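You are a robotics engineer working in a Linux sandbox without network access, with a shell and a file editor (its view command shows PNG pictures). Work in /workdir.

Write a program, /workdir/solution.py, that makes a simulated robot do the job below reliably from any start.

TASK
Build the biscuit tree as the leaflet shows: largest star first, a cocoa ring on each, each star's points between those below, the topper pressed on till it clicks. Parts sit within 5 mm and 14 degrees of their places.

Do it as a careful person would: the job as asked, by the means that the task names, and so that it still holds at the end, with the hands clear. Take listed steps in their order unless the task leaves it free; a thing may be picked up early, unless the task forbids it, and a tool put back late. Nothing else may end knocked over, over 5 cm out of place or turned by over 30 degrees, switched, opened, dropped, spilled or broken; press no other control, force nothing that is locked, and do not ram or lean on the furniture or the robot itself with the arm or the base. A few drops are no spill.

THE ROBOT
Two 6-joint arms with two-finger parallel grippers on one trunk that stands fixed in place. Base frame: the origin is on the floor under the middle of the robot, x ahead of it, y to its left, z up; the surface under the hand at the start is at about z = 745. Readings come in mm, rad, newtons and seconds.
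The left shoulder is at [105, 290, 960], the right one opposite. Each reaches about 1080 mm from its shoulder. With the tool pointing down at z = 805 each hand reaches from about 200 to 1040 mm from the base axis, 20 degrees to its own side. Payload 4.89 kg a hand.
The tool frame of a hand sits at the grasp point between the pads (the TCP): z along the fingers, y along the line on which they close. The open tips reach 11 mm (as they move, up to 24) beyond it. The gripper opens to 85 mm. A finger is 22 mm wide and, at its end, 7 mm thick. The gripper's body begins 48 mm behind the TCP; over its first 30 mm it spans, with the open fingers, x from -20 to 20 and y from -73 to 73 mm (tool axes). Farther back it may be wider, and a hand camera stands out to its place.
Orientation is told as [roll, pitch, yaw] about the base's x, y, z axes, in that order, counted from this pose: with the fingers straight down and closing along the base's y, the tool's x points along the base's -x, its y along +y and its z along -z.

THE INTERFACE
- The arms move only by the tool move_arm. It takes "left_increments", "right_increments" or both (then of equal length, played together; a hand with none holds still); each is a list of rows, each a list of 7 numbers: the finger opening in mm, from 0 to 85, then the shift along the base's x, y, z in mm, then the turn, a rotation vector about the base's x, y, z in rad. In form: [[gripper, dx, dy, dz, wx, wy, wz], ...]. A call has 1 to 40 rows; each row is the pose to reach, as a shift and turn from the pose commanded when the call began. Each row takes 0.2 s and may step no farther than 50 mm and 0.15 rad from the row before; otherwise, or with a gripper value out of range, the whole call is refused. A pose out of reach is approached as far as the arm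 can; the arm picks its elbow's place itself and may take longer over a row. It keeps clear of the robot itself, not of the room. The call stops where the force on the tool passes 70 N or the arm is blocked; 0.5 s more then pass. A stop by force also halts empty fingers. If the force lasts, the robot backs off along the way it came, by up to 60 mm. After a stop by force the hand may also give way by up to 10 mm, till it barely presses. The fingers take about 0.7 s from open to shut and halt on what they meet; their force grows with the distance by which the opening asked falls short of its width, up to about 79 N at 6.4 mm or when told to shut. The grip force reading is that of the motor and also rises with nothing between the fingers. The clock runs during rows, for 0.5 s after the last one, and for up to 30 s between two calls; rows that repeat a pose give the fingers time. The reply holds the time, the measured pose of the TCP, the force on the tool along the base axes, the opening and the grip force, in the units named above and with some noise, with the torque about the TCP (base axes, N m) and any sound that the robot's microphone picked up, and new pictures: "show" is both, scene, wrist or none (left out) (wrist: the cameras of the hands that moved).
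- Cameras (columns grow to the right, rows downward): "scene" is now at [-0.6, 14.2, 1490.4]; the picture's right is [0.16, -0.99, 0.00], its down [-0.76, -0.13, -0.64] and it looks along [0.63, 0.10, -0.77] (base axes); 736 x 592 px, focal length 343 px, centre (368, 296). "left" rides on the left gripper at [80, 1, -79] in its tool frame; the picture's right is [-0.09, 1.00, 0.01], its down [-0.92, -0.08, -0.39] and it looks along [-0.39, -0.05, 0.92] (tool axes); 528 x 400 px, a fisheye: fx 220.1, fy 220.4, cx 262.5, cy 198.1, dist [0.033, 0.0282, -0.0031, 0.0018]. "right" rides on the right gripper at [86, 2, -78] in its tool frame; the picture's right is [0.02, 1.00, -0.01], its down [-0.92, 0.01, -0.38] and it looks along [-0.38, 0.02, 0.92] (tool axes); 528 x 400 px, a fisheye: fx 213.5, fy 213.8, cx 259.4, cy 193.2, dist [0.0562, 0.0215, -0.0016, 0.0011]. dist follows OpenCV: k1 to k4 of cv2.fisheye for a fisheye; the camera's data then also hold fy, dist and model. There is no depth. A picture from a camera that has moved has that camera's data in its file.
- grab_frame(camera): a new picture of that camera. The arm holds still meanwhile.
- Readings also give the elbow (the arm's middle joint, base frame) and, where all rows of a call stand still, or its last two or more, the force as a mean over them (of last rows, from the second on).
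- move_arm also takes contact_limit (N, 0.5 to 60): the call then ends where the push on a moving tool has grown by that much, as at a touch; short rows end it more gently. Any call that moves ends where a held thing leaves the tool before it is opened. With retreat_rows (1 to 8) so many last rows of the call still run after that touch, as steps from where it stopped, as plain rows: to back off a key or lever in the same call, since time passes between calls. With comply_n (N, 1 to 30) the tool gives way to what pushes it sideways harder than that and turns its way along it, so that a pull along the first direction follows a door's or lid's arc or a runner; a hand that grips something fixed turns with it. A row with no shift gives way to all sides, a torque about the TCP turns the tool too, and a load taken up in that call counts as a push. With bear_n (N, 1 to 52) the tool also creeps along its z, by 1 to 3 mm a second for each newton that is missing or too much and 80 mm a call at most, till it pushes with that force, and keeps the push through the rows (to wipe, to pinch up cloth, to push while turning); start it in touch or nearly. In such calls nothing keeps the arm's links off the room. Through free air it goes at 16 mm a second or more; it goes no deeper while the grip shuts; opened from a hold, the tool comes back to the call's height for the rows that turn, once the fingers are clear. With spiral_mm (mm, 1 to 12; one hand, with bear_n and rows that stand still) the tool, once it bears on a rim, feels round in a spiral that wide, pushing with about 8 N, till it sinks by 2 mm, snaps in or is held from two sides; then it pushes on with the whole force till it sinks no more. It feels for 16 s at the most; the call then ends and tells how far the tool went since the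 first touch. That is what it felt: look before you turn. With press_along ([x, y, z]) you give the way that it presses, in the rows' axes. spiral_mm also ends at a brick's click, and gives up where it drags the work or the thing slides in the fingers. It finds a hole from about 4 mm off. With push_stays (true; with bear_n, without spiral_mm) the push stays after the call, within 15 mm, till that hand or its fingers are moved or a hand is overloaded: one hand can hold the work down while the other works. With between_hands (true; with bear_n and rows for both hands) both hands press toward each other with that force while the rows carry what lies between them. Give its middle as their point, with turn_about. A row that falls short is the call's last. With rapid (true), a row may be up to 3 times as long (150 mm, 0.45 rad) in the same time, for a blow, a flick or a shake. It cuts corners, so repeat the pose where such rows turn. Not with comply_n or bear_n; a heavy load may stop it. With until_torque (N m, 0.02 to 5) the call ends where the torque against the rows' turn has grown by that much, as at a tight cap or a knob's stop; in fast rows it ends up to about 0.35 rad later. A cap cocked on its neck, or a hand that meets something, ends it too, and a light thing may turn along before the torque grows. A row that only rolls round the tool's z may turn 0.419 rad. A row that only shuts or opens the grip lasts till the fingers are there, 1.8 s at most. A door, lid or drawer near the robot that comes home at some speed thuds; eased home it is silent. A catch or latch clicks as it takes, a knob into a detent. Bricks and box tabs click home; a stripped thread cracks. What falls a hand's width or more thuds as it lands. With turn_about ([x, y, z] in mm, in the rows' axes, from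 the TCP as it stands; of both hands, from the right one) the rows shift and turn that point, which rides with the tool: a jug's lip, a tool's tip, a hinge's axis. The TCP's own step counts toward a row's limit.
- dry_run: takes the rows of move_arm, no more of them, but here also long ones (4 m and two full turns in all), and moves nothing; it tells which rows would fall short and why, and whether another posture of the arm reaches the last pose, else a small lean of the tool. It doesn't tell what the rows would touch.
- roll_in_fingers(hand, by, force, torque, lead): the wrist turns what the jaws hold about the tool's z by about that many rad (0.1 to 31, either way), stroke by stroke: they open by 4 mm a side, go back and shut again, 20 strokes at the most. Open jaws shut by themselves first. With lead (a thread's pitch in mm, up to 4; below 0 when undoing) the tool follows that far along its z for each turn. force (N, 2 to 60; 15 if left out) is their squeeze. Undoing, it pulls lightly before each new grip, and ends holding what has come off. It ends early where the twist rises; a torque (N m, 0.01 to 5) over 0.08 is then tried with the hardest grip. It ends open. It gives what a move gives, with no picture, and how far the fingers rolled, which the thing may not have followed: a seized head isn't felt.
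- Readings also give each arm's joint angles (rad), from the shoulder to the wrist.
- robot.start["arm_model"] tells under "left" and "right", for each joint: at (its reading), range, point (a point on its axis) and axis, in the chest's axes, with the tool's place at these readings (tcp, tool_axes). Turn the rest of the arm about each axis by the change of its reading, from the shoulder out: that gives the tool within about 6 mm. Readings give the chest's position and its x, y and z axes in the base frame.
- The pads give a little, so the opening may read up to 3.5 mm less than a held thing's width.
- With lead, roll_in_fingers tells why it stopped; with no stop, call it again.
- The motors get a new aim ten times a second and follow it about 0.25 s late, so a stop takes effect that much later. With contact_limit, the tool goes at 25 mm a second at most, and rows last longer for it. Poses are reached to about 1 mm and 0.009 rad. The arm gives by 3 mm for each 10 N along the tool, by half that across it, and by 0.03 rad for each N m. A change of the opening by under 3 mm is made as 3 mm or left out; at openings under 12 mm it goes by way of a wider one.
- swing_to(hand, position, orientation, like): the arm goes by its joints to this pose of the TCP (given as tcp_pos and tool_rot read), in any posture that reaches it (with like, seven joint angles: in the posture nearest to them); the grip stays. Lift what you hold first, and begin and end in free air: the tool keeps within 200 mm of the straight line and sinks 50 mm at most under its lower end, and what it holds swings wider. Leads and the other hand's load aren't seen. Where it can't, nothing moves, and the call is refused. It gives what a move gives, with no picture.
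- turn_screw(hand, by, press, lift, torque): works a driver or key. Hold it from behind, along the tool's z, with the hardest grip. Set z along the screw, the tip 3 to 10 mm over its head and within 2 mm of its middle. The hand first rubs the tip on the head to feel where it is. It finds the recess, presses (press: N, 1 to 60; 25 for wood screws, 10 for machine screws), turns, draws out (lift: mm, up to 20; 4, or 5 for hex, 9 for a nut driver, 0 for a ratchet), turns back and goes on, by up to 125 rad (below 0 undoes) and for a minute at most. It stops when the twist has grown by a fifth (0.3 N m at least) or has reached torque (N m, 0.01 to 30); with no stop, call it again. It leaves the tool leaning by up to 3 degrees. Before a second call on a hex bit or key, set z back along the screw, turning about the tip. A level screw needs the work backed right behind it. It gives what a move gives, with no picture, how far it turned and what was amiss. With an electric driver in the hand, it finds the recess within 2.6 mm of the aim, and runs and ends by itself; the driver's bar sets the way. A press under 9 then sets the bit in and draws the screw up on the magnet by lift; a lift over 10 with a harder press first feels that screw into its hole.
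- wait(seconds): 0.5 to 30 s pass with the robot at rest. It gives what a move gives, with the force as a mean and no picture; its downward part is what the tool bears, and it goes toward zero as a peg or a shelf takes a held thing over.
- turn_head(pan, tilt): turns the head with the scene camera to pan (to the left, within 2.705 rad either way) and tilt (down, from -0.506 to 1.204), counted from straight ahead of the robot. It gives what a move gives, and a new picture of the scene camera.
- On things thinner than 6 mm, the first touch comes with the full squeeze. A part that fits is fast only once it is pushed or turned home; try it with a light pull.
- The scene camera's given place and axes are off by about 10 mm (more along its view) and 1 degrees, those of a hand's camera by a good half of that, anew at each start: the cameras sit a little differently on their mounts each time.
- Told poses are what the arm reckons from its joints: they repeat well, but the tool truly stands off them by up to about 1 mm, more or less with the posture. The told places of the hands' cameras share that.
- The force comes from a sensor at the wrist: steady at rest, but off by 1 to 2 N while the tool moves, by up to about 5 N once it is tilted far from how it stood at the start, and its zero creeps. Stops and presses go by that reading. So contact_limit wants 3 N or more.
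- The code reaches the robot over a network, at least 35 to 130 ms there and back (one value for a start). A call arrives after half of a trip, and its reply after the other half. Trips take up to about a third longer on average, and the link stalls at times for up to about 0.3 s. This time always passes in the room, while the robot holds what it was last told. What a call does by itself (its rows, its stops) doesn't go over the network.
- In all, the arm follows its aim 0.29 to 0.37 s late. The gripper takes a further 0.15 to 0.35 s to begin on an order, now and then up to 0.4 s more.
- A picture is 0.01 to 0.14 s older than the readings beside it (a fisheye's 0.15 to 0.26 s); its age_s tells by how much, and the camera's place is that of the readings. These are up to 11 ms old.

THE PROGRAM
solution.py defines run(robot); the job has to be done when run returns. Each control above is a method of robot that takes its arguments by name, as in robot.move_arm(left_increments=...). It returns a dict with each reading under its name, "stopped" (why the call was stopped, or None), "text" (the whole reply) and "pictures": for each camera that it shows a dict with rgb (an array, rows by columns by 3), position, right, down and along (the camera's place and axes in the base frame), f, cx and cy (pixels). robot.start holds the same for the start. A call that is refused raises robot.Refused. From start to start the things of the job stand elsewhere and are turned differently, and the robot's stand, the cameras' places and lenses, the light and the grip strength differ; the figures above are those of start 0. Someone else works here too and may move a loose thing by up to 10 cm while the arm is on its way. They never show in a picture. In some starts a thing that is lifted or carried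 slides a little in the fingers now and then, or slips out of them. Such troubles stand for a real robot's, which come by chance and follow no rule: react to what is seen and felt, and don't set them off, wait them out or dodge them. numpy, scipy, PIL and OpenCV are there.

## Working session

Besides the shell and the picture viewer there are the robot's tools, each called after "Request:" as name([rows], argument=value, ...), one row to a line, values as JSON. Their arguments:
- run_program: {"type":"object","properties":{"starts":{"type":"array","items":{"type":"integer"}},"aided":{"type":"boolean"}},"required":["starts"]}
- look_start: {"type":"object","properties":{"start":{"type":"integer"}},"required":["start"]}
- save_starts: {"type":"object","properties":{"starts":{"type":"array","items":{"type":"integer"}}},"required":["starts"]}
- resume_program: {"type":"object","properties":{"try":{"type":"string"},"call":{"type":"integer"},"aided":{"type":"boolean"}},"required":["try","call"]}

Start 0 reads:
clock: 0.0
left_tcp_pos: [572.2, 455.8, 1084.1]
left_tool_rot: [0.0, 0.0, 0.0]
left_wrist_force: [0.0, 0.0, 0.0]
left_ft_torque: [0.0, 0.0, 0.0]
left_finger_gap: 85.1
left_grasp_force: 0.1
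left_joint angles: [-0.333, 0.019, 0.0, 1.702, 1.721, 1.571, -0.335]
left_elbow: [70.0, 416.1, 1384.9]
right_tcp_pos: [638.0, -140.3, 1022.6]
right_tool_rot: [-0.002, 0.0, 0.002]
right_wrist_force: [0.0, 0.0, 0.0]
right_ft_torque: [0.0, 0.0, 0.0]
right_finger_gap: 85.1
right_grasp_force: 0.1
right_joint angles: [0.241, 0.354, 0.0, 1.459, 1.812, 1.573, 0.239]
right_elbow: [200.9, -378.0, 1359.1]
chest position: [0.1, 0.1, 959.9]
chest axes: [[1.0, 0.0, 0.0], [0.0, 1.0, 0.0], [0.0, 0.0, 1.0]]
head pan, tilt: [0.164, 0.874]
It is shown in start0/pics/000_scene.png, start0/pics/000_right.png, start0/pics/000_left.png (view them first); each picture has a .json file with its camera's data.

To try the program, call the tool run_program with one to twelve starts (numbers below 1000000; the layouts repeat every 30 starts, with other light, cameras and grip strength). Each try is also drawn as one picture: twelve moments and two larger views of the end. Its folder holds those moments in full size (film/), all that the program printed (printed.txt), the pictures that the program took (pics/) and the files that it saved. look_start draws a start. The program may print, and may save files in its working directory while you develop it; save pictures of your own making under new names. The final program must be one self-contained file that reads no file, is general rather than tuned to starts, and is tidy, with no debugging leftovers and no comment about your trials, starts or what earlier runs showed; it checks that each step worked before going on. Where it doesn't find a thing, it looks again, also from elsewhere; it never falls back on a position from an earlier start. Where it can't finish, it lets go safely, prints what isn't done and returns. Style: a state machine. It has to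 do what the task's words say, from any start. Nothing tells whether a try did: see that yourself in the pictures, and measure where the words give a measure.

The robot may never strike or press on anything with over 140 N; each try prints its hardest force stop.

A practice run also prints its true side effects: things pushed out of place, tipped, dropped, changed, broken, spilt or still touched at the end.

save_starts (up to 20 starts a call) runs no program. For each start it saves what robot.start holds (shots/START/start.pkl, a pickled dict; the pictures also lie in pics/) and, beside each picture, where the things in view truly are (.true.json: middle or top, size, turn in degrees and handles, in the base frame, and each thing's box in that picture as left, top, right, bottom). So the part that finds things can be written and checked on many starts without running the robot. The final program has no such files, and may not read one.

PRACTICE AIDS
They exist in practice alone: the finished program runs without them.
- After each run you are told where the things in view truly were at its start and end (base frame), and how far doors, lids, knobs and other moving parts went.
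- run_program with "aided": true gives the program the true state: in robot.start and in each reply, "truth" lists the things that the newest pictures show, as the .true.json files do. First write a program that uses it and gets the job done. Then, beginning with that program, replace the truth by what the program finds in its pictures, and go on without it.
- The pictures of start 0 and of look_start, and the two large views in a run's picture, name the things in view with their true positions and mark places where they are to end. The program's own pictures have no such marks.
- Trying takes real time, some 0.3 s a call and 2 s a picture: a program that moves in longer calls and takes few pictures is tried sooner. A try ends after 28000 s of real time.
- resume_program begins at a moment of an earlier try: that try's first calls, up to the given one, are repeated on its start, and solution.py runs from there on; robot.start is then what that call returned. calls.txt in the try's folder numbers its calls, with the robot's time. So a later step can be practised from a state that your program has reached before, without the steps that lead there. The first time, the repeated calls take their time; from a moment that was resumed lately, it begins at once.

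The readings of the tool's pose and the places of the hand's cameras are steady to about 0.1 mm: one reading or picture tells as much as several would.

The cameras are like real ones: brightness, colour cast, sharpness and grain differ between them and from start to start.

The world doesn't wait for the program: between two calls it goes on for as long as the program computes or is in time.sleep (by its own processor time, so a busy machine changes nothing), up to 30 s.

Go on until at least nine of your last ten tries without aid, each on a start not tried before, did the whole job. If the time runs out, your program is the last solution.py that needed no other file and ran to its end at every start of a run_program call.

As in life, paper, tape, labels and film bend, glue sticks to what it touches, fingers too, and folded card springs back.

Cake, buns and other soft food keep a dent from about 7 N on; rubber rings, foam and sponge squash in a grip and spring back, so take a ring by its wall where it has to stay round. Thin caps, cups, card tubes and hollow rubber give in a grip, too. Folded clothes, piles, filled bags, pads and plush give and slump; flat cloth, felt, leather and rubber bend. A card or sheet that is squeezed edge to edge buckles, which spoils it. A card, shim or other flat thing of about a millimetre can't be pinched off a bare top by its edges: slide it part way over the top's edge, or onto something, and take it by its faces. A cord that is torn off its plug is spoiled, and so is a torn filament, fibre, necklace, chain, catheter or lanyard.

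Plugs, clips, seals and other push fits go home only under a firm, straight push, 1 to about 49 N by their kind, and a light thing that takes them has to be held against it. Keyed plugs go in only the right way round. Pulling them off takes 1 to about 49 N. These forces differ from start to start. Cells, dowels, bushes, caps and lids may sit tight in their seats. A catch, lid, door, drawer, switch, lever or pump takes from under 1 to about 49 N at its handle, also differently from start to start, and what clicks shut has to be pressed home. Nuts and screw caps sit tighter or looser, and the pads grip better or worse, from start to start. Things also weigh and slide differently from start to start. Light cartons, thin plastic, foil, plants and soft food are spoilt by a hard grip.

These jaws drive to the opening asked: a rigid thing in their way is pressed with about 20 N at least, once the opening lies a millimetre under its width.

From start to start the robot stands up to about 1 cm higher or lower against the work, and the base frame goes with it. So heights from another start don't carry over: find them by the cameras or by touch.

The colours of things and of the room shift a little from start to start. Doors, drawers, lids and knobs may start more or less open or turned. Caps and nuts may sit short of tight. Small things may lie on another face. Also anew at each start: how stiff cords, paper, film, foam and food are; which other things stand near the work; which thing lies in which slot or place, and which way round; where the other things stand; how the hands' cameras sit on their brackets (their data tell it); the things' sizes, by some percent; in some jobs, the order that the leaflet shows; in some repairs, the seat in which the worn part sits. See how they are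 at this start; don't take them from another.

```bash
cd /workdir; ls -laR . | head -50; cat start0/pics/*.json; nproc; free -g; python3 -c "import cv2, numpy, scipy; print(cv2.__version__, numpy.__version__, scipy.__version__)"; python3 --version
```

```text
.:
total 16
drwxr-xr-x  4 agent agent 4096 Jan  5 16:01 .
drwxr-xr-x 22 root  root  4096 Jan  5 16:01 ..
drwxr-xr-x  2 agent agent 4096 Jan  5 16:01 pics
drwxr-xr-x  3 agent agent 4096 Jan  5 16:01 start0

./pics:
total 8
drwxr-xr-x 2 agent agent 4096 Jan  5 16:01 .
drwxr-xr-x 4 agent agent 4096 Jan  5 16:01 ..

./start0:
total 12
drwxr-xr-x 3 agent agent 4096 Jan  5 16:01 .
drwxr-xr-x 4 agent agent 4096 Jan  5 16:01 ..
drwxr-xr-x 2 agent agent 4096 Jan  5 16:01 pics

./start0/pics:
total 1164
drwxr-xr-x 2 agent agent   4096 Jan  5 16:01 .
drwxr-xr-x 3 agent agent   4096 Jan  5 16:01 ..
-rw-r--r-- 1 agent agent    271 Jan  1  1970 000_left.json
-rw-r--r-- 1 agent agent 310712 Jan  1  1970 000_left.png
-rw-r--r-- 1 agent agent    273 Jan  1  1970 000_right.json
-rw-r--r-- 1 agent agent 282265 Jan  1  1970 000_right.png
-rw-r--r-- 1 agent agent    194 Jan  1  1970 000_scene.json
-rw-r--r-- 1 agent agent 575618 Jan  1  1970 000_scene.png
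{"position": [492.0, 457.0, 1162.8], "right": [0.0923, 0.9957, -0.0103], "down": [0.9174, -0.081, 0.3895], "along": [0.387, -0.0454, -0.9209], "f": 220.1, "cx": 262.5, "cy": 198.1, "fy": 220.4, "dist": [0.033, 0.0282, -0.0031, 0.0018], "model": "fisheye", "age_s": 0.163}{"position": [551.5, -137.7, 1100.1], "right": [-0.0204, 0.9997, 0.0122], "down": [0.9237, 0.0143, 0.3827], "along": [0.3824, 0.0191, -0.9238], "f": 213.5, "cx": 259.4, "cy": 193.2, "fy": 213.8, "dist": [0.0562, 0.0215, -0.0016, 0.0011], "model": "fisheye", "age_s": 0.246}{"position": [-0.6, 14.2, 1490.4], "right": [0.1636, -0.9865, 0.0], "down": [-0.7572, -0.1256, -0.6409], "along": [0.6323, 0.1049, -0.7676], "f": 342.6, "cx": 368.0, "cy": 296.0, "age_s": 0.028}2
               total        used        free      shared  buff/cache   available
Mem:               3           0           3           0           0           3
Swap:              0           0           0
4.12.0 2.3.5 1.16.1
Python 3.13.15
```

View /workdir/start0/pics/000_scene.png

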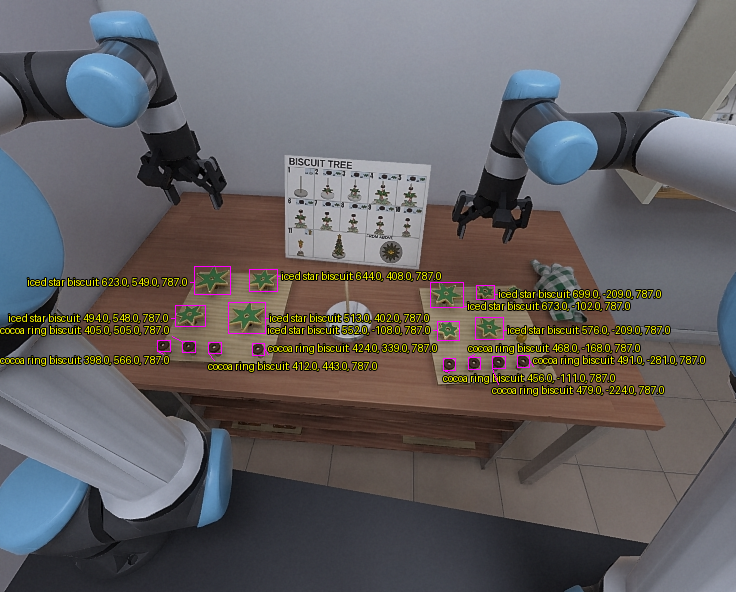

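View /workdir/start0/pics/000_right.png

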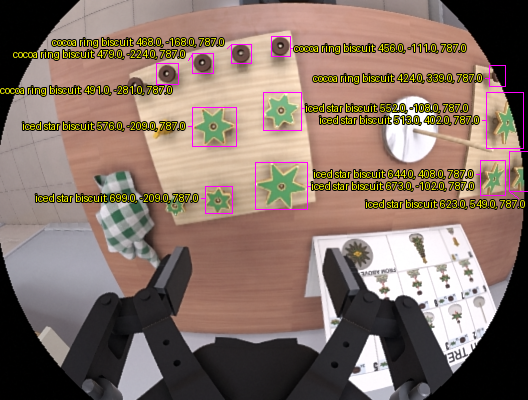

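View /workdir/start0/pics/000_left.png

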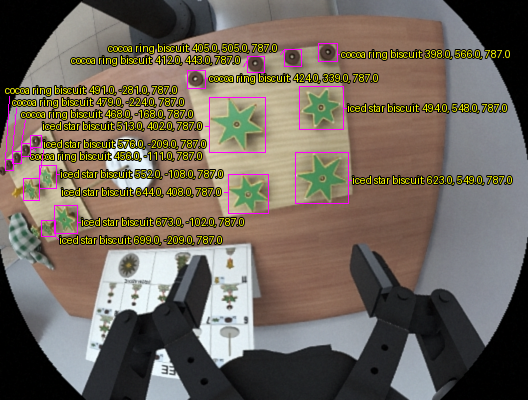

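Request:
save_starts(starts=[0,1,2,3,4,5,6,7,8,9,10,11])

```text
shots/0: start.pkl, pics/000_scene.true.json, pics/000_right.true.json, pics/000_left.true.json
shots/1: start.pkl, pics/000_scene.true.json, pics/000_right.true.json, pics/000_left.true.json
shots/2: start.pkl, pics/000_scene.true.json, pics/000_right.true.json, pics/000_left.true.json
shots/3: start.pkl, pics/000_scene.true.json, pics/000_right.true.json, pics/000_left.true.json
shots/4: start.pkl, pics/000_scene.true.json, pics/000_right.true.json, pics/000_left.true.json
shots/5: start.pkl, pics/000_scene.true.json, pics/000_right.true.json, pics/000_left.true.json
shots/6: start.pkl, pics/000_scene.true.json, pics/000_right.true.json, pics/000_left.true.json
shots/7: start.pkl, pics/000_scene.true.json, pics/000_right.true.json, pics/000_left.true.json
shots/8: start.pkl, pics/000_scene.true.json, pics/000_right.true.json, pics/000_left.true.json
shots/9: start.pkl, pics/000_scene.true.json, pics/000_right.true.json, pics/000_left.true.json
shots/10: start.pkl, pics/000_scene.true.json, pics/000_right.true.json, pics/000_left.true.json
shots/11: start.pkl, pics/000_scene.true.json, pics/000_right.true.json, pics/000_left.true.json
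```

Request:
look_start(start=1)

```text
clock: 0.0
left_tcp_pos: [673.7, 254.6, 1031.4]
left_tool_rot: [0.0, 0.0, 0.0]
left_wrist_force: [0.0, 0.0, 0.0]
left_ft_torque: [0.0, 0.0, 0.0]
left_finger_gap: 85.1
left_grasp_force: 0.1
left_joint angles: [0.051, 0.333, 0.0, 1.463, 1.798, 1.571, 0.051]
left_elbow: [199.0, 406.0, 1361.8]
right_tcp_pos: [538.8, -154.8, 988.4]
right_tool_rot: [0.0, 0.0, 0.0]
right_wrist_force: [0.0, 0.0, 0.0]
right_ft_torque: [0.0, 0.0, 0.0]
right_finger_gap: 85.1
right_grasp_force: 0.2
right_joint angles: [0.258, 0.161, 0.0, 1.799, 1.962, 1.571, 0.258]
right_elbow: [124.2, -396.1, 1378.9]
chest position: [0.0, 0.2, 960.0]
chest axes: [[1.0, -0.0001, 0.0], [0.0001, 1.0, 0.0], [0.0, 0.0, 1.0]]
head pan, tilt: [0.131, 0.899]
pictures: runs/002_start1/pics/000_scene.png, runs/002_start1/pics/000_right.png, runs/002_start1/pics/000_left.png
```

```bash
cd /workdir; ls shots/0/pics; cat shots/0/pics/000_scene.true.json; echo; cat shots/0/pics/000_right.true.json | head -c 1500; python3 -c "
import pickle
d=pickle.load(open('shots/0/start.pkl','rb'))
for k,v in d.items():
    if k!='pictures': print(k,':',v)
for k,v in d['pictures'].items(): print(k,{a:(b if a!='rgb' else b.shape) for a,b in v.items()})
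"
```

```text
000_left.json
000_left.png
000_left.true.json
000_right.json
000_right.png
000_right.true.json
000_scene.json
000_scene.png
000_scene.true.json
{"time_s": 0.0, "things": [{"name": "iced star biscuit", "centre": [623.0, 549.0, 787.0], "size": [91.0, 105.0, 9.0], "yaw": -12.0, "tilt": 0, "foot_top_z": [783.0, 791.0], "box": [194, 266, 230, 294]}, {"name": "cocoa ring biscuit", "centre": [398.0, 566.0, 787.0], "size": [27.0, 27.0, 9.0], "yaw": -83.0, "tilt": 0, "foot_top_z": [783.0, 791.0], "box": [157, 340, 170, 351]}, {"name": "iced star biscuit", "centre": [513.0, 402.0, 787.0], "size": [84.0, 97.0, 9.0], "yaw": 41.0, "tilt": 0, "foot_top_z": [783.0, 791.0], "box": [228, 302, 265, 333]}, {"name": "cocoa ring biscuit", "centre": [405.0, 505.0, 787.0], "size": [27.0, 27.0, 9.0], "yaw": -83.0, "tilt": 0, "foot_top_z": [783.0, 791.0], "box": [182, 341, 195, 352]}, {"name": "iced star biscuit", "centre": [673.0, -102.0, 787.0], "size": [78.0, 90.0, 9.0], "yaw": 55.0, "tilt": 0, "foot_top_z": [783.0, 791.0], "box": [430, 282, 463, 307]}, {"name": "cocoa ring biscuit", "centre": [412.0, 443.0, 787.0], "size": [27.0, 27.0, 9.0], "yaw": -83.0, "tilt": 0, "foot_top_z": [783.0, 791.0], "box": [208, 342, 221, 353]}, {"name": "iced star biscuit", "centre": [644.0, 408.0, 787.0], "size": [71.0, 82.0, 9.0], "yaw": -22.0, "tilt": 0, "foot_top_z": [783.0, 791.0], "box": [249, 269, 277, 291]}, {"name": "cocoa ring biscuit", "centre": [424.0, 339.0, 787.0], "size": [27.0, 27.0, 9.0], "yaw": -83.0, "tilt": 0, "foot_top_z": [783.0, 791.0], "box": [252, 343, 264, 355]}, {"name": "iced star biscuit", "centre": [494.0, 548.0, 787.0], "size": [65.0, 74.0, 9.0], "yaw": -111.0, "tilt": 0, "foot_top_z": [783.0, 791.0], "box": [175, 305, 205, 326]}, {"name": "cocoa ring biscuit", "centre":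 [456.0, -111.0, 787.0], "size": [27.0, 27.0, 9.0], "yaw": -78.0, "tilt": 0, "foot_top_z": [783.0, 791.0], "box": [443, 358, 455, 370]}, {"name": "iced star biscuit", "centre": [576.0, -209.0, 787.0], "size": [58.0, 67.0, 9.0], "yaw": -179.0, "tilt": 0, "foot_top_z": [783.0, 791.0], "box": [475, 317, 503, 339]}, {"name": "cocoa ring biscuit", "centre": [468.0, -168.0, 787.0], "size": [27.0, 27.0, 9.0], "yaw": -78.0, "tilt": 0, "foot_top_z": [783.0, 791.0], "box": [468, 357, 480, 369]}, {"name": "iced star biscuit", "centre": [552.0, -108.0, 787.0], "size": [51.0, 56.0, 9.0], "yaw": -165.0, "tilt": 0, "foot_top_z": [783.0, 791.0], "box": [437, 321, 459, 340]}, {"name": "cocoa ring biscuit", "centre": [479.0, -224.0, 787.0], "size": [27.0, 27.0, 9.0], "yaw": -78.0, "tilt": 0, "foot_top_z": [783.0, 791.0], "box": [492, 356, 505, 368]}, {"name": "iced star biscuit", "centre": [699.0, -209.0, 787.0], "size": [45.0, 49.0, 9.0], "yaw": 83.0, "tilt": 0, "foot_top_z": [783.0, 791.0], "box": [476, 285, 494, 299]}, {"name": "cocoa ring biscuit", "centre": [491.0, -281.0, 787.0], "size": [27.0, 27.0, 9.0], "yaw": -78.0, "tilt": 0, "foot_top_z": [783.0, 791.0], "box": [517, 355, 529, 367]}]}
{"time_s": 0.0, "things": [{"name": "iced star biscuit", "centre": [623.0, 549.0, 787.0], "size": [91.0, 105.0, 9.0], "yaw": -12.0, "tilt": 0, "foot_top_z": [783.0, 791.0], "box": [509, 151, 528, 191]}, {"name": "cocoa ring biscuit", "centre": [398.0, 566.0, 787.0], "size": [27.0, 27.0, 9.0], "yaw": -83.0, "tilt": 0, "foot_top_z": [783.0, 791.0]}, {"name": "iced star biscuit", "centre": [513.0, 402.0, 787.0], "size": [84.0, 97.0, 9.0], "yaw": 41.0, "tilt": 0, "foot_top_z": [783.0, 791.0], "box": [486, 92, 523, 148]}, {"name": "cocoa ring biscuit", "centre": [405.0, 505.0, 787.0], "size": [27.0, 27.0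, 9.0], "yaw": -83.0, "tilt": 0, "foot_top_z": [783.0, 791.0]}, {"name": "iced star biscuit", "centre": [673.0, -102.0, 787.0], "size": [78.0, 90.0, 9.0], "yaw": 55.0, "tilt": 0, "foot_top_z": [783.0, 791.0], "box": [255, 162, 307, 209]}, {"name": "cocoa ring biscuit", "centre": [412.0, 443.0, 787.0], "size": [27.0, 27.0, 9.0], "yaw": -83.0, "tilt": 0, "foot_top_z": [783.0, 791.0]}, {"name": "iced star biscuit", "centre": [644.0, 408.0, 787.0], "size": [71.0, 82.0, 9.0], "yaw": -22.0, "tilt": 0, "foot_top_z": [783.0, 791.0], "box": [480, 160, 505, 195]}, {"name": "cocoa ring biscuit", "centre": [424.0, 339.0, 787.0], "size": [27.0, 27.0, 9.0], "yaw": -83.0, "tilt": 0, "foot_top_z": [783.0, 791.0], "box": [489, 65, 505, 86]}, {"name": "iced star biscuit", "centre": [494.0, 548.0, 787.0], "size": [65.0, 74.0, 9.0], "yaw": -111.0, "tilt": 0, "foot_top_z": [783.0, 791.0]}, {"name": "costopped : None
text : clock: 0.0
left_tcp_pos: [572.2, 455.8, 1084.1]
left_tool_rot: [0.0, 0.0, 0.0]
left_wrist_force: [0.0, 0.0, 0.0]
left_ft_torque: [0.0, 0.0, 0.0]
left_finger_gap: 85.1
left_grasp_force: 0.1
left_joint angles: [-0.333, 0.019, 0.0, 1.702, 1.721, 1.571, -0.335]
left_elbow: [70.0, 416.1, 1384.9]
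right_tcp_pos: [638.0, -140.3, 1022.6]
right_tool_rot: [-0.002, 0.0, 0.002]
right_wrist_force: [0.0, 0.0, 0.0]
right_ft_torque: [0.0, 0.0, 0.0]
right_finger_gap: 85.1
right_grasp_force: 0.1
right_joint angles: [0.241, 0.354, 0.0, 1.459, 1.812, 1.573, 0.239]
right_elbow: [200.9, -378.0, 1359.1]
chest position: [0.1, 0.1, 959.9]
chest axes: [[1.0, 0.0, 0.0], [0.0, 1.0, 0.0], [0.0, 0.0, 1.0]]
head pan, tilt: [0.164, 0.874]
clock : 0.0
left_tcp_pos : [572.2, 455.8, 1084.1]
left_tool_rot : [0.0, 0.0, 0.0]
left_wrist_force : [0.0, 0.0, 0.0]
left_ft_torque : [0.0, 0.0, 0.0]
left_finger_gap : 85.1
left_grasp_force : 0.1
left_joint angles : [-0.333, 0.019, 0.0, 1.702, 1.721, 1.571, -0.335]
left_elbow : [70.0, 416.1, 1384.9]
right_tcp_pos : [638.0, -140.3, 1022.6]
right_tool_rot : [-0.002, 0.0, 0.002]
right_wrist_force : [0.0, 0.0, 0.0]
right_ft_torque : [0.0, 0.0, 0.0]
right_finger_gap : 85.1
right_grasp_force : 0.1
right_joint angles : [0.241, 0.354, 0.0, 1.459, 1.812, 1.573, 0.239]
right_elbow : [200.9, -378.0, 1359.1]
chest position : [0.1, 0.1, 959.9]
chest axes : [[1.0, 0.0, 0.0], [0.0, 1.0, 0.0], [0.0, 0.0, 1.0]]
head pan, tilt : [0.164, 0.874]
arm_model : {'left': {'at': [-0.33371, 0.0192, 0.0, 1.70257, 1.72142, 1.57132, -0.33441], 'range': [[-2.96706, 2.96706], [-1.65806, 1.95477], [0.0, 0.0], [0.03491, 2.86234], [-1.15192, 4.76475], [-2.96706, 2.96706], [-3.05433, 3.05433]], 'point': [[60.0, 420.0, 0.0], [105.2, 289.6, 0.0], [105.2, 289.6, 0.0], [70.0, 416.1, 424.9], [436.2, 543.0, 366.0], [477.8, 423.0, 366.0], [572.2, 455.8, 265.9]], 'axis': [[0.0, 0.0, -1.0], [-0.3276, 0.9448, 0.0], [0.0, 0.0, 0.0], [-0.3276, 0.9448, 0.0], [0.3276, -0.9448, 0.0], [0.9448, 0.3276, -0.0004], [0.0005, -0.0003, 1.0]], 'slides': [False, False, False, False, False, False, False], 'tcp': [572.1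, 455.9, 123.9], 'tool_axes': [[-1.0, 0.0006, 0.0005], [0.0006, 1.0, 0.0003], [-0.0005, 0.0003, -1.0]]}, 'right': {'at': [0.24068, 0.35395, 0.0, 1.4584, 1.81252, 1.57202, 0.23963], 'range': [[-2.96706, 2.96706], [-1.65806, 1.95477], [0.0, 0.0], [0.03491, 2.86234], [-1.15192, 4.76475], [-2.96706, 2.96706], [-3.05433, 3.05433]], 'point': [[60.0, -420.0, 0.0], [27.1, -286.0, 0.0], [27.1, -286.0, 0.0], [201.4, -378.1, 398.6], [571.1, -287.3, 304.9], [540.8, -164.0, 304.9], [637.9, -140.3, 204.9]], 'axis': [[0.0, 0.0, 1.0], [-0.2384, 0.9712, 0.0], [0.0, 0.0, 0.0], [-0.2384, 0.9712, 0.0], [0.2384, -0.9712, 0.0], [-0.9712, -0.2384, -0.0001], [0.0003, -0.0011, -1.0]], 'slides': [False, False, False, False, False, False, False], 'tcp': [638.0, -140.4, 62.8], 'tool_axes': [[-1.0, -0.0011, -0.0003], [-0.0011, 1.0, -0.0011], [0.0003, -0.0011, -1.0]]}}
scene {'position': array([-6.0000e-01,  1.4200e+01,  1.4904e+03]), 'right': array([ 0.1636, -0.9865,  0.    ]), 'down': array([-0.7572, -0.1256, -0.6409]), 'along': array([ 0.6323,  0.1049, -0.7676]), 'f': 342.6, 'cx': 368.0, 'cy': 296.0, 'age_s': 0.028, 'rgb': (592, 736, 3)}
right {'position': array([ 551.5, -137.7, 1100.1]), 'right': array([-0.0204,  0.9997,  0.0122]), 'down': array([0.9237, 0.0143, 0.3827]), 'along': array([ 0.3824,  0.0191, -0.9238]), 'f': 213.5, 'cx': 259.4, 'cy': 193.2, 'fy': 213.8, 'dist': array([ 0.0562,  0.0215, -0.0016,  0.0011]), 'model': 'fisheye', 'age_s': 0.246, 'rgb': (400, 528, 3)}
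left {'position': array([ 492. ,  457. , 1162.8]), 'right': array([ 0.0923,  0.9957, -0.0103]), 'down': array([ 0.9174, -0.081 ,  0.3895]), 'along': array([ 0.387 , -0.0454, -0.9209]), 'f': 220.1, 'cx': 262.5, 'cy': 198.1, 'fy': 220.4, 'dist': array([ 0.033 ,  0.0282, -0.0031,  0.0018]), 'model': 'fisheye', 'age_s': 0.163, 'rgb': (400, 528, 3)}
```

```bash
cd /workdir; mkdir -p v; python3 -c "
from PIL import Image
im=Image.open('shots/0/pics/000_scene.png')
im.crop((270,140,450,290)).resize((1260,1050),Image.LANCZOS).save('v/a.png')
im.crop((140,240,600,400)).resize((1840,640),Image.LANCZOS).save('v/b.png')
"
```

```text
(no output)
```

View /workdir/v/a.png

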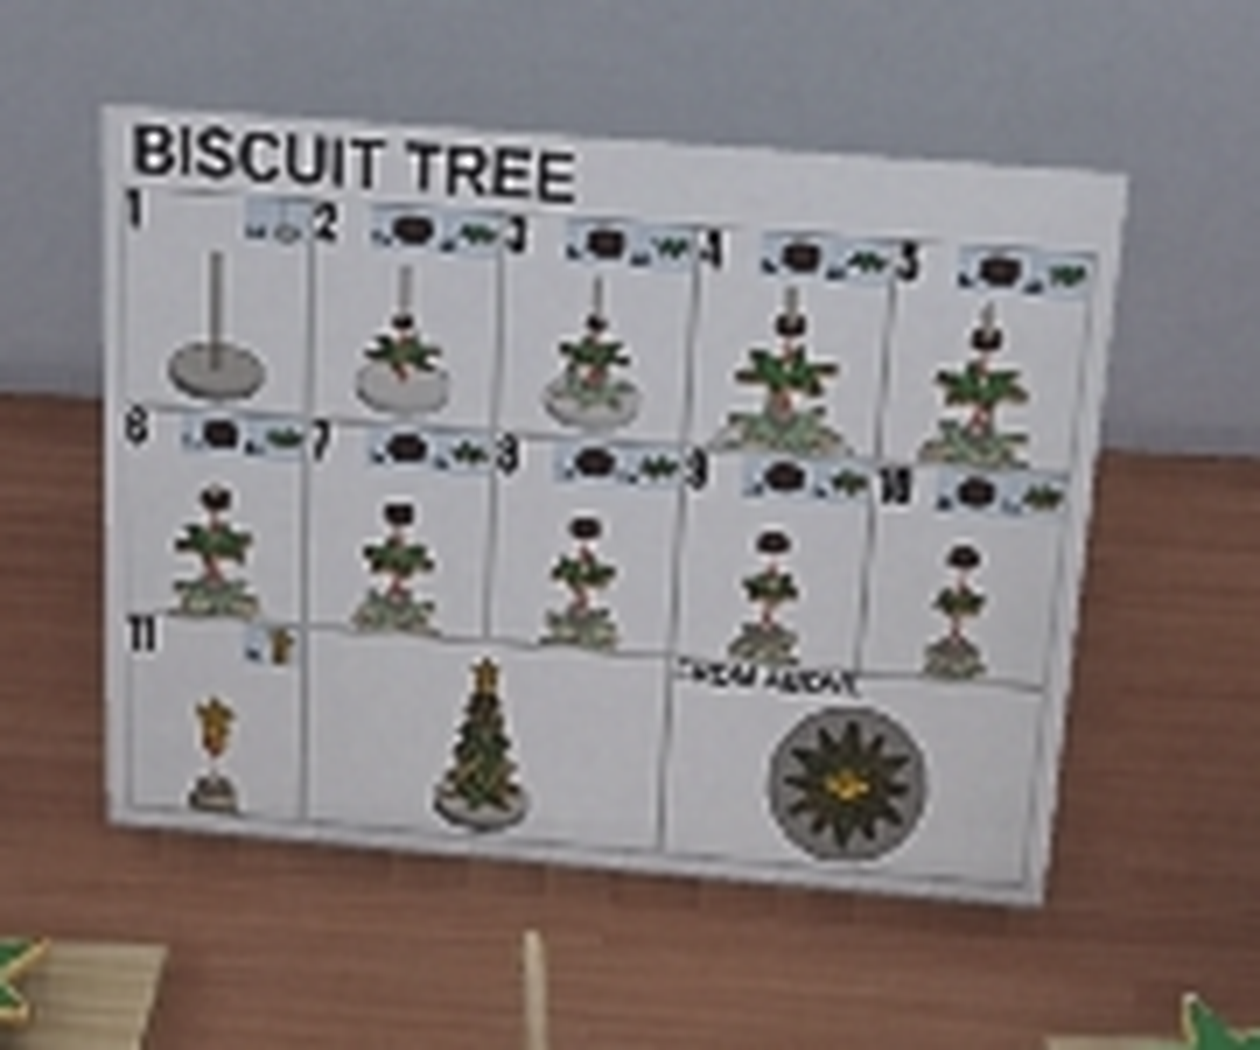

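View /workdir/v/b.png

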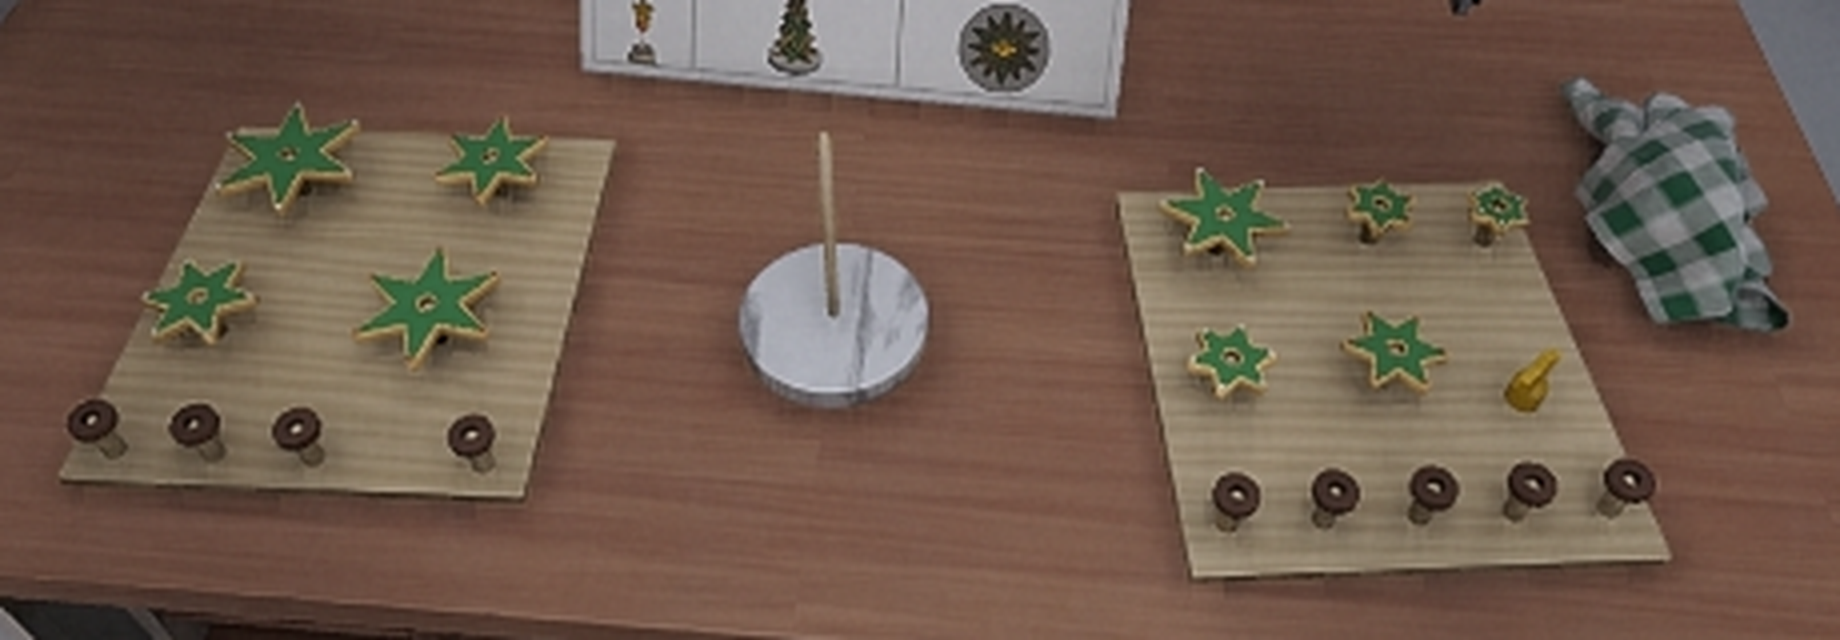

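```bash
cd /workdir; python3 -c "
from PIL import Image
for k in range(2):
    W=Image.new('RGB',(736*2,3*400))
    for i in range(6):
        im=Image.open(f'shots/{k*6+i}/pics/000_scene.png').crop((0,80,736,480))
        W.paste(im,((i%2)*736,(i//2)*400))
    W.save(f'v/m{k}.png')
"
python3 - <<'E'
import json,pickle
for s in range(12):
    d=pickle.load(open(f'/workdir/shots/{s}/start.pkl','rb'))
    print(s,d['left_tcp_pos'],d['right_tcp_pos'],d['head pan, tilt'],d['chest position'])
    seen={}
    for c in ['scene','left','right']:
        t=json.load(open(f'/workdir/shots/{s}/pics/000_{c}.true.json'))
        for x in t['things']:
            seen[tuple(x.get('centre',x.get('top',[0])))]=x
    print('   ',' | '.join(f"{x['name'][:6]} {[int(v) for v in x['centre']]} {[int(v) for v in x['size']]} {x['yaw']:.0f}" for x in seen.values() if s<3 or 'cocoa' not in x['name']))
E
```

```text
0 [572.2, 455.8, 1084.1] [638.0, -140.3, 1022.6] [0.164, 0.874] [0.1, 0.1, 959.9]
    iced s [623, 549, 787] [91, 105, 9] -12 | cocoa  [398, 566, 787] [27, 27, 9] -83 | iced s [513, 402, 787] [84, 97, 9] 41 | cocoa  [405, 505, 787] [27, 27, 9] -83 | iced s [673, -102, 787] [78, 90, 9] 55 | cocoa  [412, 443, 787] [27, 27, 9] -83 | iced s [644, 408, 787] [71, 82, 9] -22 | cocoa  [424, 339, 787] [27, 27, 9] -83 | iced s [494, 548, 787] [65, 74, 9] -111 | cocoa  [456, -111, 787] [27, 27, 9] -78 | iced s [576, -209, 787] [58, 67, 9] -179 | cocoa  [468, -168, 787] [27, 27, 9] -78 | iced s [552, -108, 787] [51, 56, 9] -165 | cocoa  [479, -224, 787] [27, 27, 9] -78 | iced s [699, -209, 787] [45, 49, 9] 83 | cocoa  [491, -281, 787] [27, 27, 9] -78
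1 [673.7, 254.6, 1031.4] [538.8, -154.8, 988.4] [0.131, 0.899] [0.0, 0.2, 960.0]
    iced s [551, 309, 786] [93, 108, 9] -88 | cocoa  [430, 474, 786] [28, 28, 9] -82 | iced s [661, 461, 786] [87, 100, 9] -28 | cocoa  [439, 412, 786] [28, 28, 9] -82 | iced s [664, -145, 786] [80, 92, 9] -23 | cocoa  [447, 349, 786] [28, 28, 9] -82 | iced s [548, -237, 786] [73, 84, 9] -4 | cocoa  [462, 243, 786] [28, 28, 9] -82 | iced s [686, 317, 786] [66, 76, 9] -11 | cocoa  [443, -116, 786] [28, 28, 9] -88 | iced s [529, 458, 786] [60, 69, 9] 111 | cocoa  [445, -176, 786] [28, 28, 9] -88 | iced s [541, -130, 786] [53, 58, 9] -22 | cocoa  [447, -235, 786] [28, 28, 9] -88 | iced s [672, -257, 786] [46, 51, 9] -11 | cocoa  [449, -295, 786] [28, 28, 9] -88
2 [712.9, 292.7, 999.0] [600.3, -212.3, 1005.7] [0.129, 0.867] [0.1, 0.1, 960.0]
    iced s [538, 336, 798] [95, 109, 9] -29 | cocoa  [413, 503, 798] [28, 28, 9] 155 | iced s [745, -144, 798] [88, 101, 9] 154 | cocoa  [423, 439, 798] [28, 28, 9] -82 | iced s [648, 493, 798] [81, 93, 9] -35 | cocoa  [432, 376, 798] [28, 28, 9] -82 | iced s [674, 347, 798] [74, 85, 9] -49 | cocoa  [448, 268, 798] [28, 28, 9] -82 | iced s [655, -264, 798] [67, 77, 9] 5 | cocoa  [522, -173, 798] [28, 28, 9] -73 | iced s [513, 488, 798] [60, 70, 9] -11 | cocoa  [539, -231, 798] [28, 28, 9] -73 | iced s [621, -161, 798] [53, 59, 9] -7 | cocoa  [556, -289, 798] [28, 28, 9] -4 | iced s [783, -252, 798] [47, 51, 9] -21 | cocoa  [574, -346, 798] [28, 28, 9] -73
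3 [477.9, 373.9, 1048.6] [599.5, -141.6, 1059.5] [0.337, 0.826] [-0.0, 0.2, 959.9]
    iced s [499, 419, 781] [89, 102, 8] -43 | iced s [628, 543, 781] [82, 95, 8] 142 | iced s [626, 404, 781] [76, 87, 8] -73 | iced s [704, -56, 781] [69, 80, 8] 22 | iced s [583, -126, 781] [63, 73, 8] -40 | iced s [503, 562, 781] [57, 65, 8] -110 | iced s [591, -24, 781] [50, 55, 8] 175 | iced s [697, -162, 781] [44, 48, 8] -19
4 [624.3, 250.7, 1057.0] [512.9, -228.1, 1104.4] [0.019, 0.888] [0.0, 0.0, 960.0]
    iced s [516, 198, 797] [93, 107, 9] 31 | iced s [636, 341, 797] [86, 100, 9] -114 | iced s [681, -171, 797] [79, 92, 9] -64 | iced s [569, -267, 797] [73, 84, 9] 2 | iced s [650, 196, 797] [66, 76, 9] -49 | iced s [505, 348, 797] [59, 68, 9] 95 | iced s [558, -161, 797] [52, 57, 9] 140 | iced s [694, -282, 797] [46, 50, 9] 129
5 [584.3, 194.0, 1021.8] [536.4, -163.5, 1062.1] [0.005, 0.89] [0.0, -0.1, 960.1]
    iced s [521, 229, 786] [93, 108, 9] -153 | iced s [678, -261, 786] [86, 100, 9] 74 | iced s [671, 343, 786] [80, 92, 9] 55 | iced s [551, -338, 786] [73, 84, 9] 29 | iced s [652, 198, 786] [66, 76, 9] 88 | iced s [544, 379, 786] [59, 69, 9] -44 | iced s [558, -231, 786] [53, 58, 9] 179 | iced s [672, -373, 786] [46, 51, 9] -110
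6 [554.4, 82.1, 1102.6] [473.9, -387.3, 1078.2] [-0.098, 0.86] [0.1, -0.1, 960.2]
    iced s [618, 181, 797] [92, 106, 9] 131 | iced s [712, 341, 797] [85, 98, 9] -61 | iced s [749, 202, 797] [78, 90, 9] 82 | iced s [705, -314, 797] [72, 83, 9] -69 | iced s [596, -409, 797] [65, 75, 9] 24 | iced s [583, 325, 797] [59, 68, 9] 34 | iced s [584, -304, 797] [52, 57, 9] -20 | iced s [719, -424, 797] [46, 50, 9] -9
7 [573.8, 244.6, 1003.9] [629.3, -365.0, 1080.8] [-0.063, 0.927] [0.1, -0.1, 960.0]
    iced s [633, 351, 780] [90, 103, 8] 119 | iced s [525, 207, 780] [83, 96, 8] -71 | iced s [656, -202, 780] [76, 88, 8] 46 | iced s [550, -296, 780] [70, 81, 8] 3 | iced s [654, 213, 780] [63, 73, 8] -129 | iced s [506, 350, 780] [57, 66, 8] -28 | iced s [538, -194, 780] [50, 55, 8] -109 | iced s [671, -308, 780] [45, 48, 8] -8
8 [657.1, 435.5, 990.2] [553.6, -87.9, 1036.3] [0.244, 0.949] [0.0, 0.0, 960.1]
    iced s [416, 381, 781] [92, 107, 9] 9 | iced s [543, 517, 781] [85, 99, 9] -105 | iced s [600, -47, 781] [79, 91, 9] -58 | iced s [549, 373, 781] [72, 83, 9] -128 | iced s [412, 530, 781] [65, 75, 9] -52 | iced s [499, -152, 781] [59, 68, 9] -31 | iced s [478, -48, 781] [52, 57, 9] -10 | iced s [623, -155, 781] [46, 50, 9] -3
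9 [698.4, 358.2, 1015.5] [527.3, -190.1, 1081.8] [0.086, 0.855] [0.0, -0.0, 959.8]
    iced s [766, 422, 779] [93, 107, 9] -128 | iced s [718, -168, 779] [86, 99, 9] 4 | iced s [630, 294, 779] [79, 91, 9] 1 | iced s [763, 277, 779] [72, 83, 9] 124 | iced s [588, -236, 779] [66, 76, 9] 38 | iced s [637, 444, 779] [59, 68, 9] -79 | iced s [602, -131, 779] [52, 57, 9] -88 | iced s [706, -279, 779] [46, 50, 9] 73
10 [598.3, 332.1, 1003.3] [549.2, -111.9, 1032.5] [0.063, 0.845] [-0.0, -0.1, 959.9]
    iced s [652, 455, 783] [90, 104, 8] -103 | iced s [686, 317, 783] [84, 97, 8] -6 | iced s [556, 299, 783] [77, 89, 8] 100 | iced s [695, -167, 783] [71, 81, 8] 170 | iced s [524, 442, 783] [64, 74, 8] -128 | iced s [587, -260, 783] [58, 67, 8] -37 | iced s [576, -157, 783] [51, 56, 8] -20 | iced s [708, -275, 783] [45, 49, 8] -2
11 [553.1, 90.7, 1015.8] [582.8, -501.0, 1033.2] [-0.192, 0.93] [0.1, -0.2, 960.1]
    iced s [572, 131, 790] [89, 102, 8] -142 | iced s [662, 285, 790] [82, 95, 8] 46 | iced s [665, -312, 790] [76, 87, 8] -60 | iced s [564, -410, 790] [69, 80, 8] 160 | iced s [698, 151, 790] [63, 72, 8] -154 | iced s [537, 270, 790] [56, 65, 8] -82 | iced s [548, -309, 790] [50, 55, 8] 177 | iced s [683, -417, 790] [44, 48, 8] -5
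```

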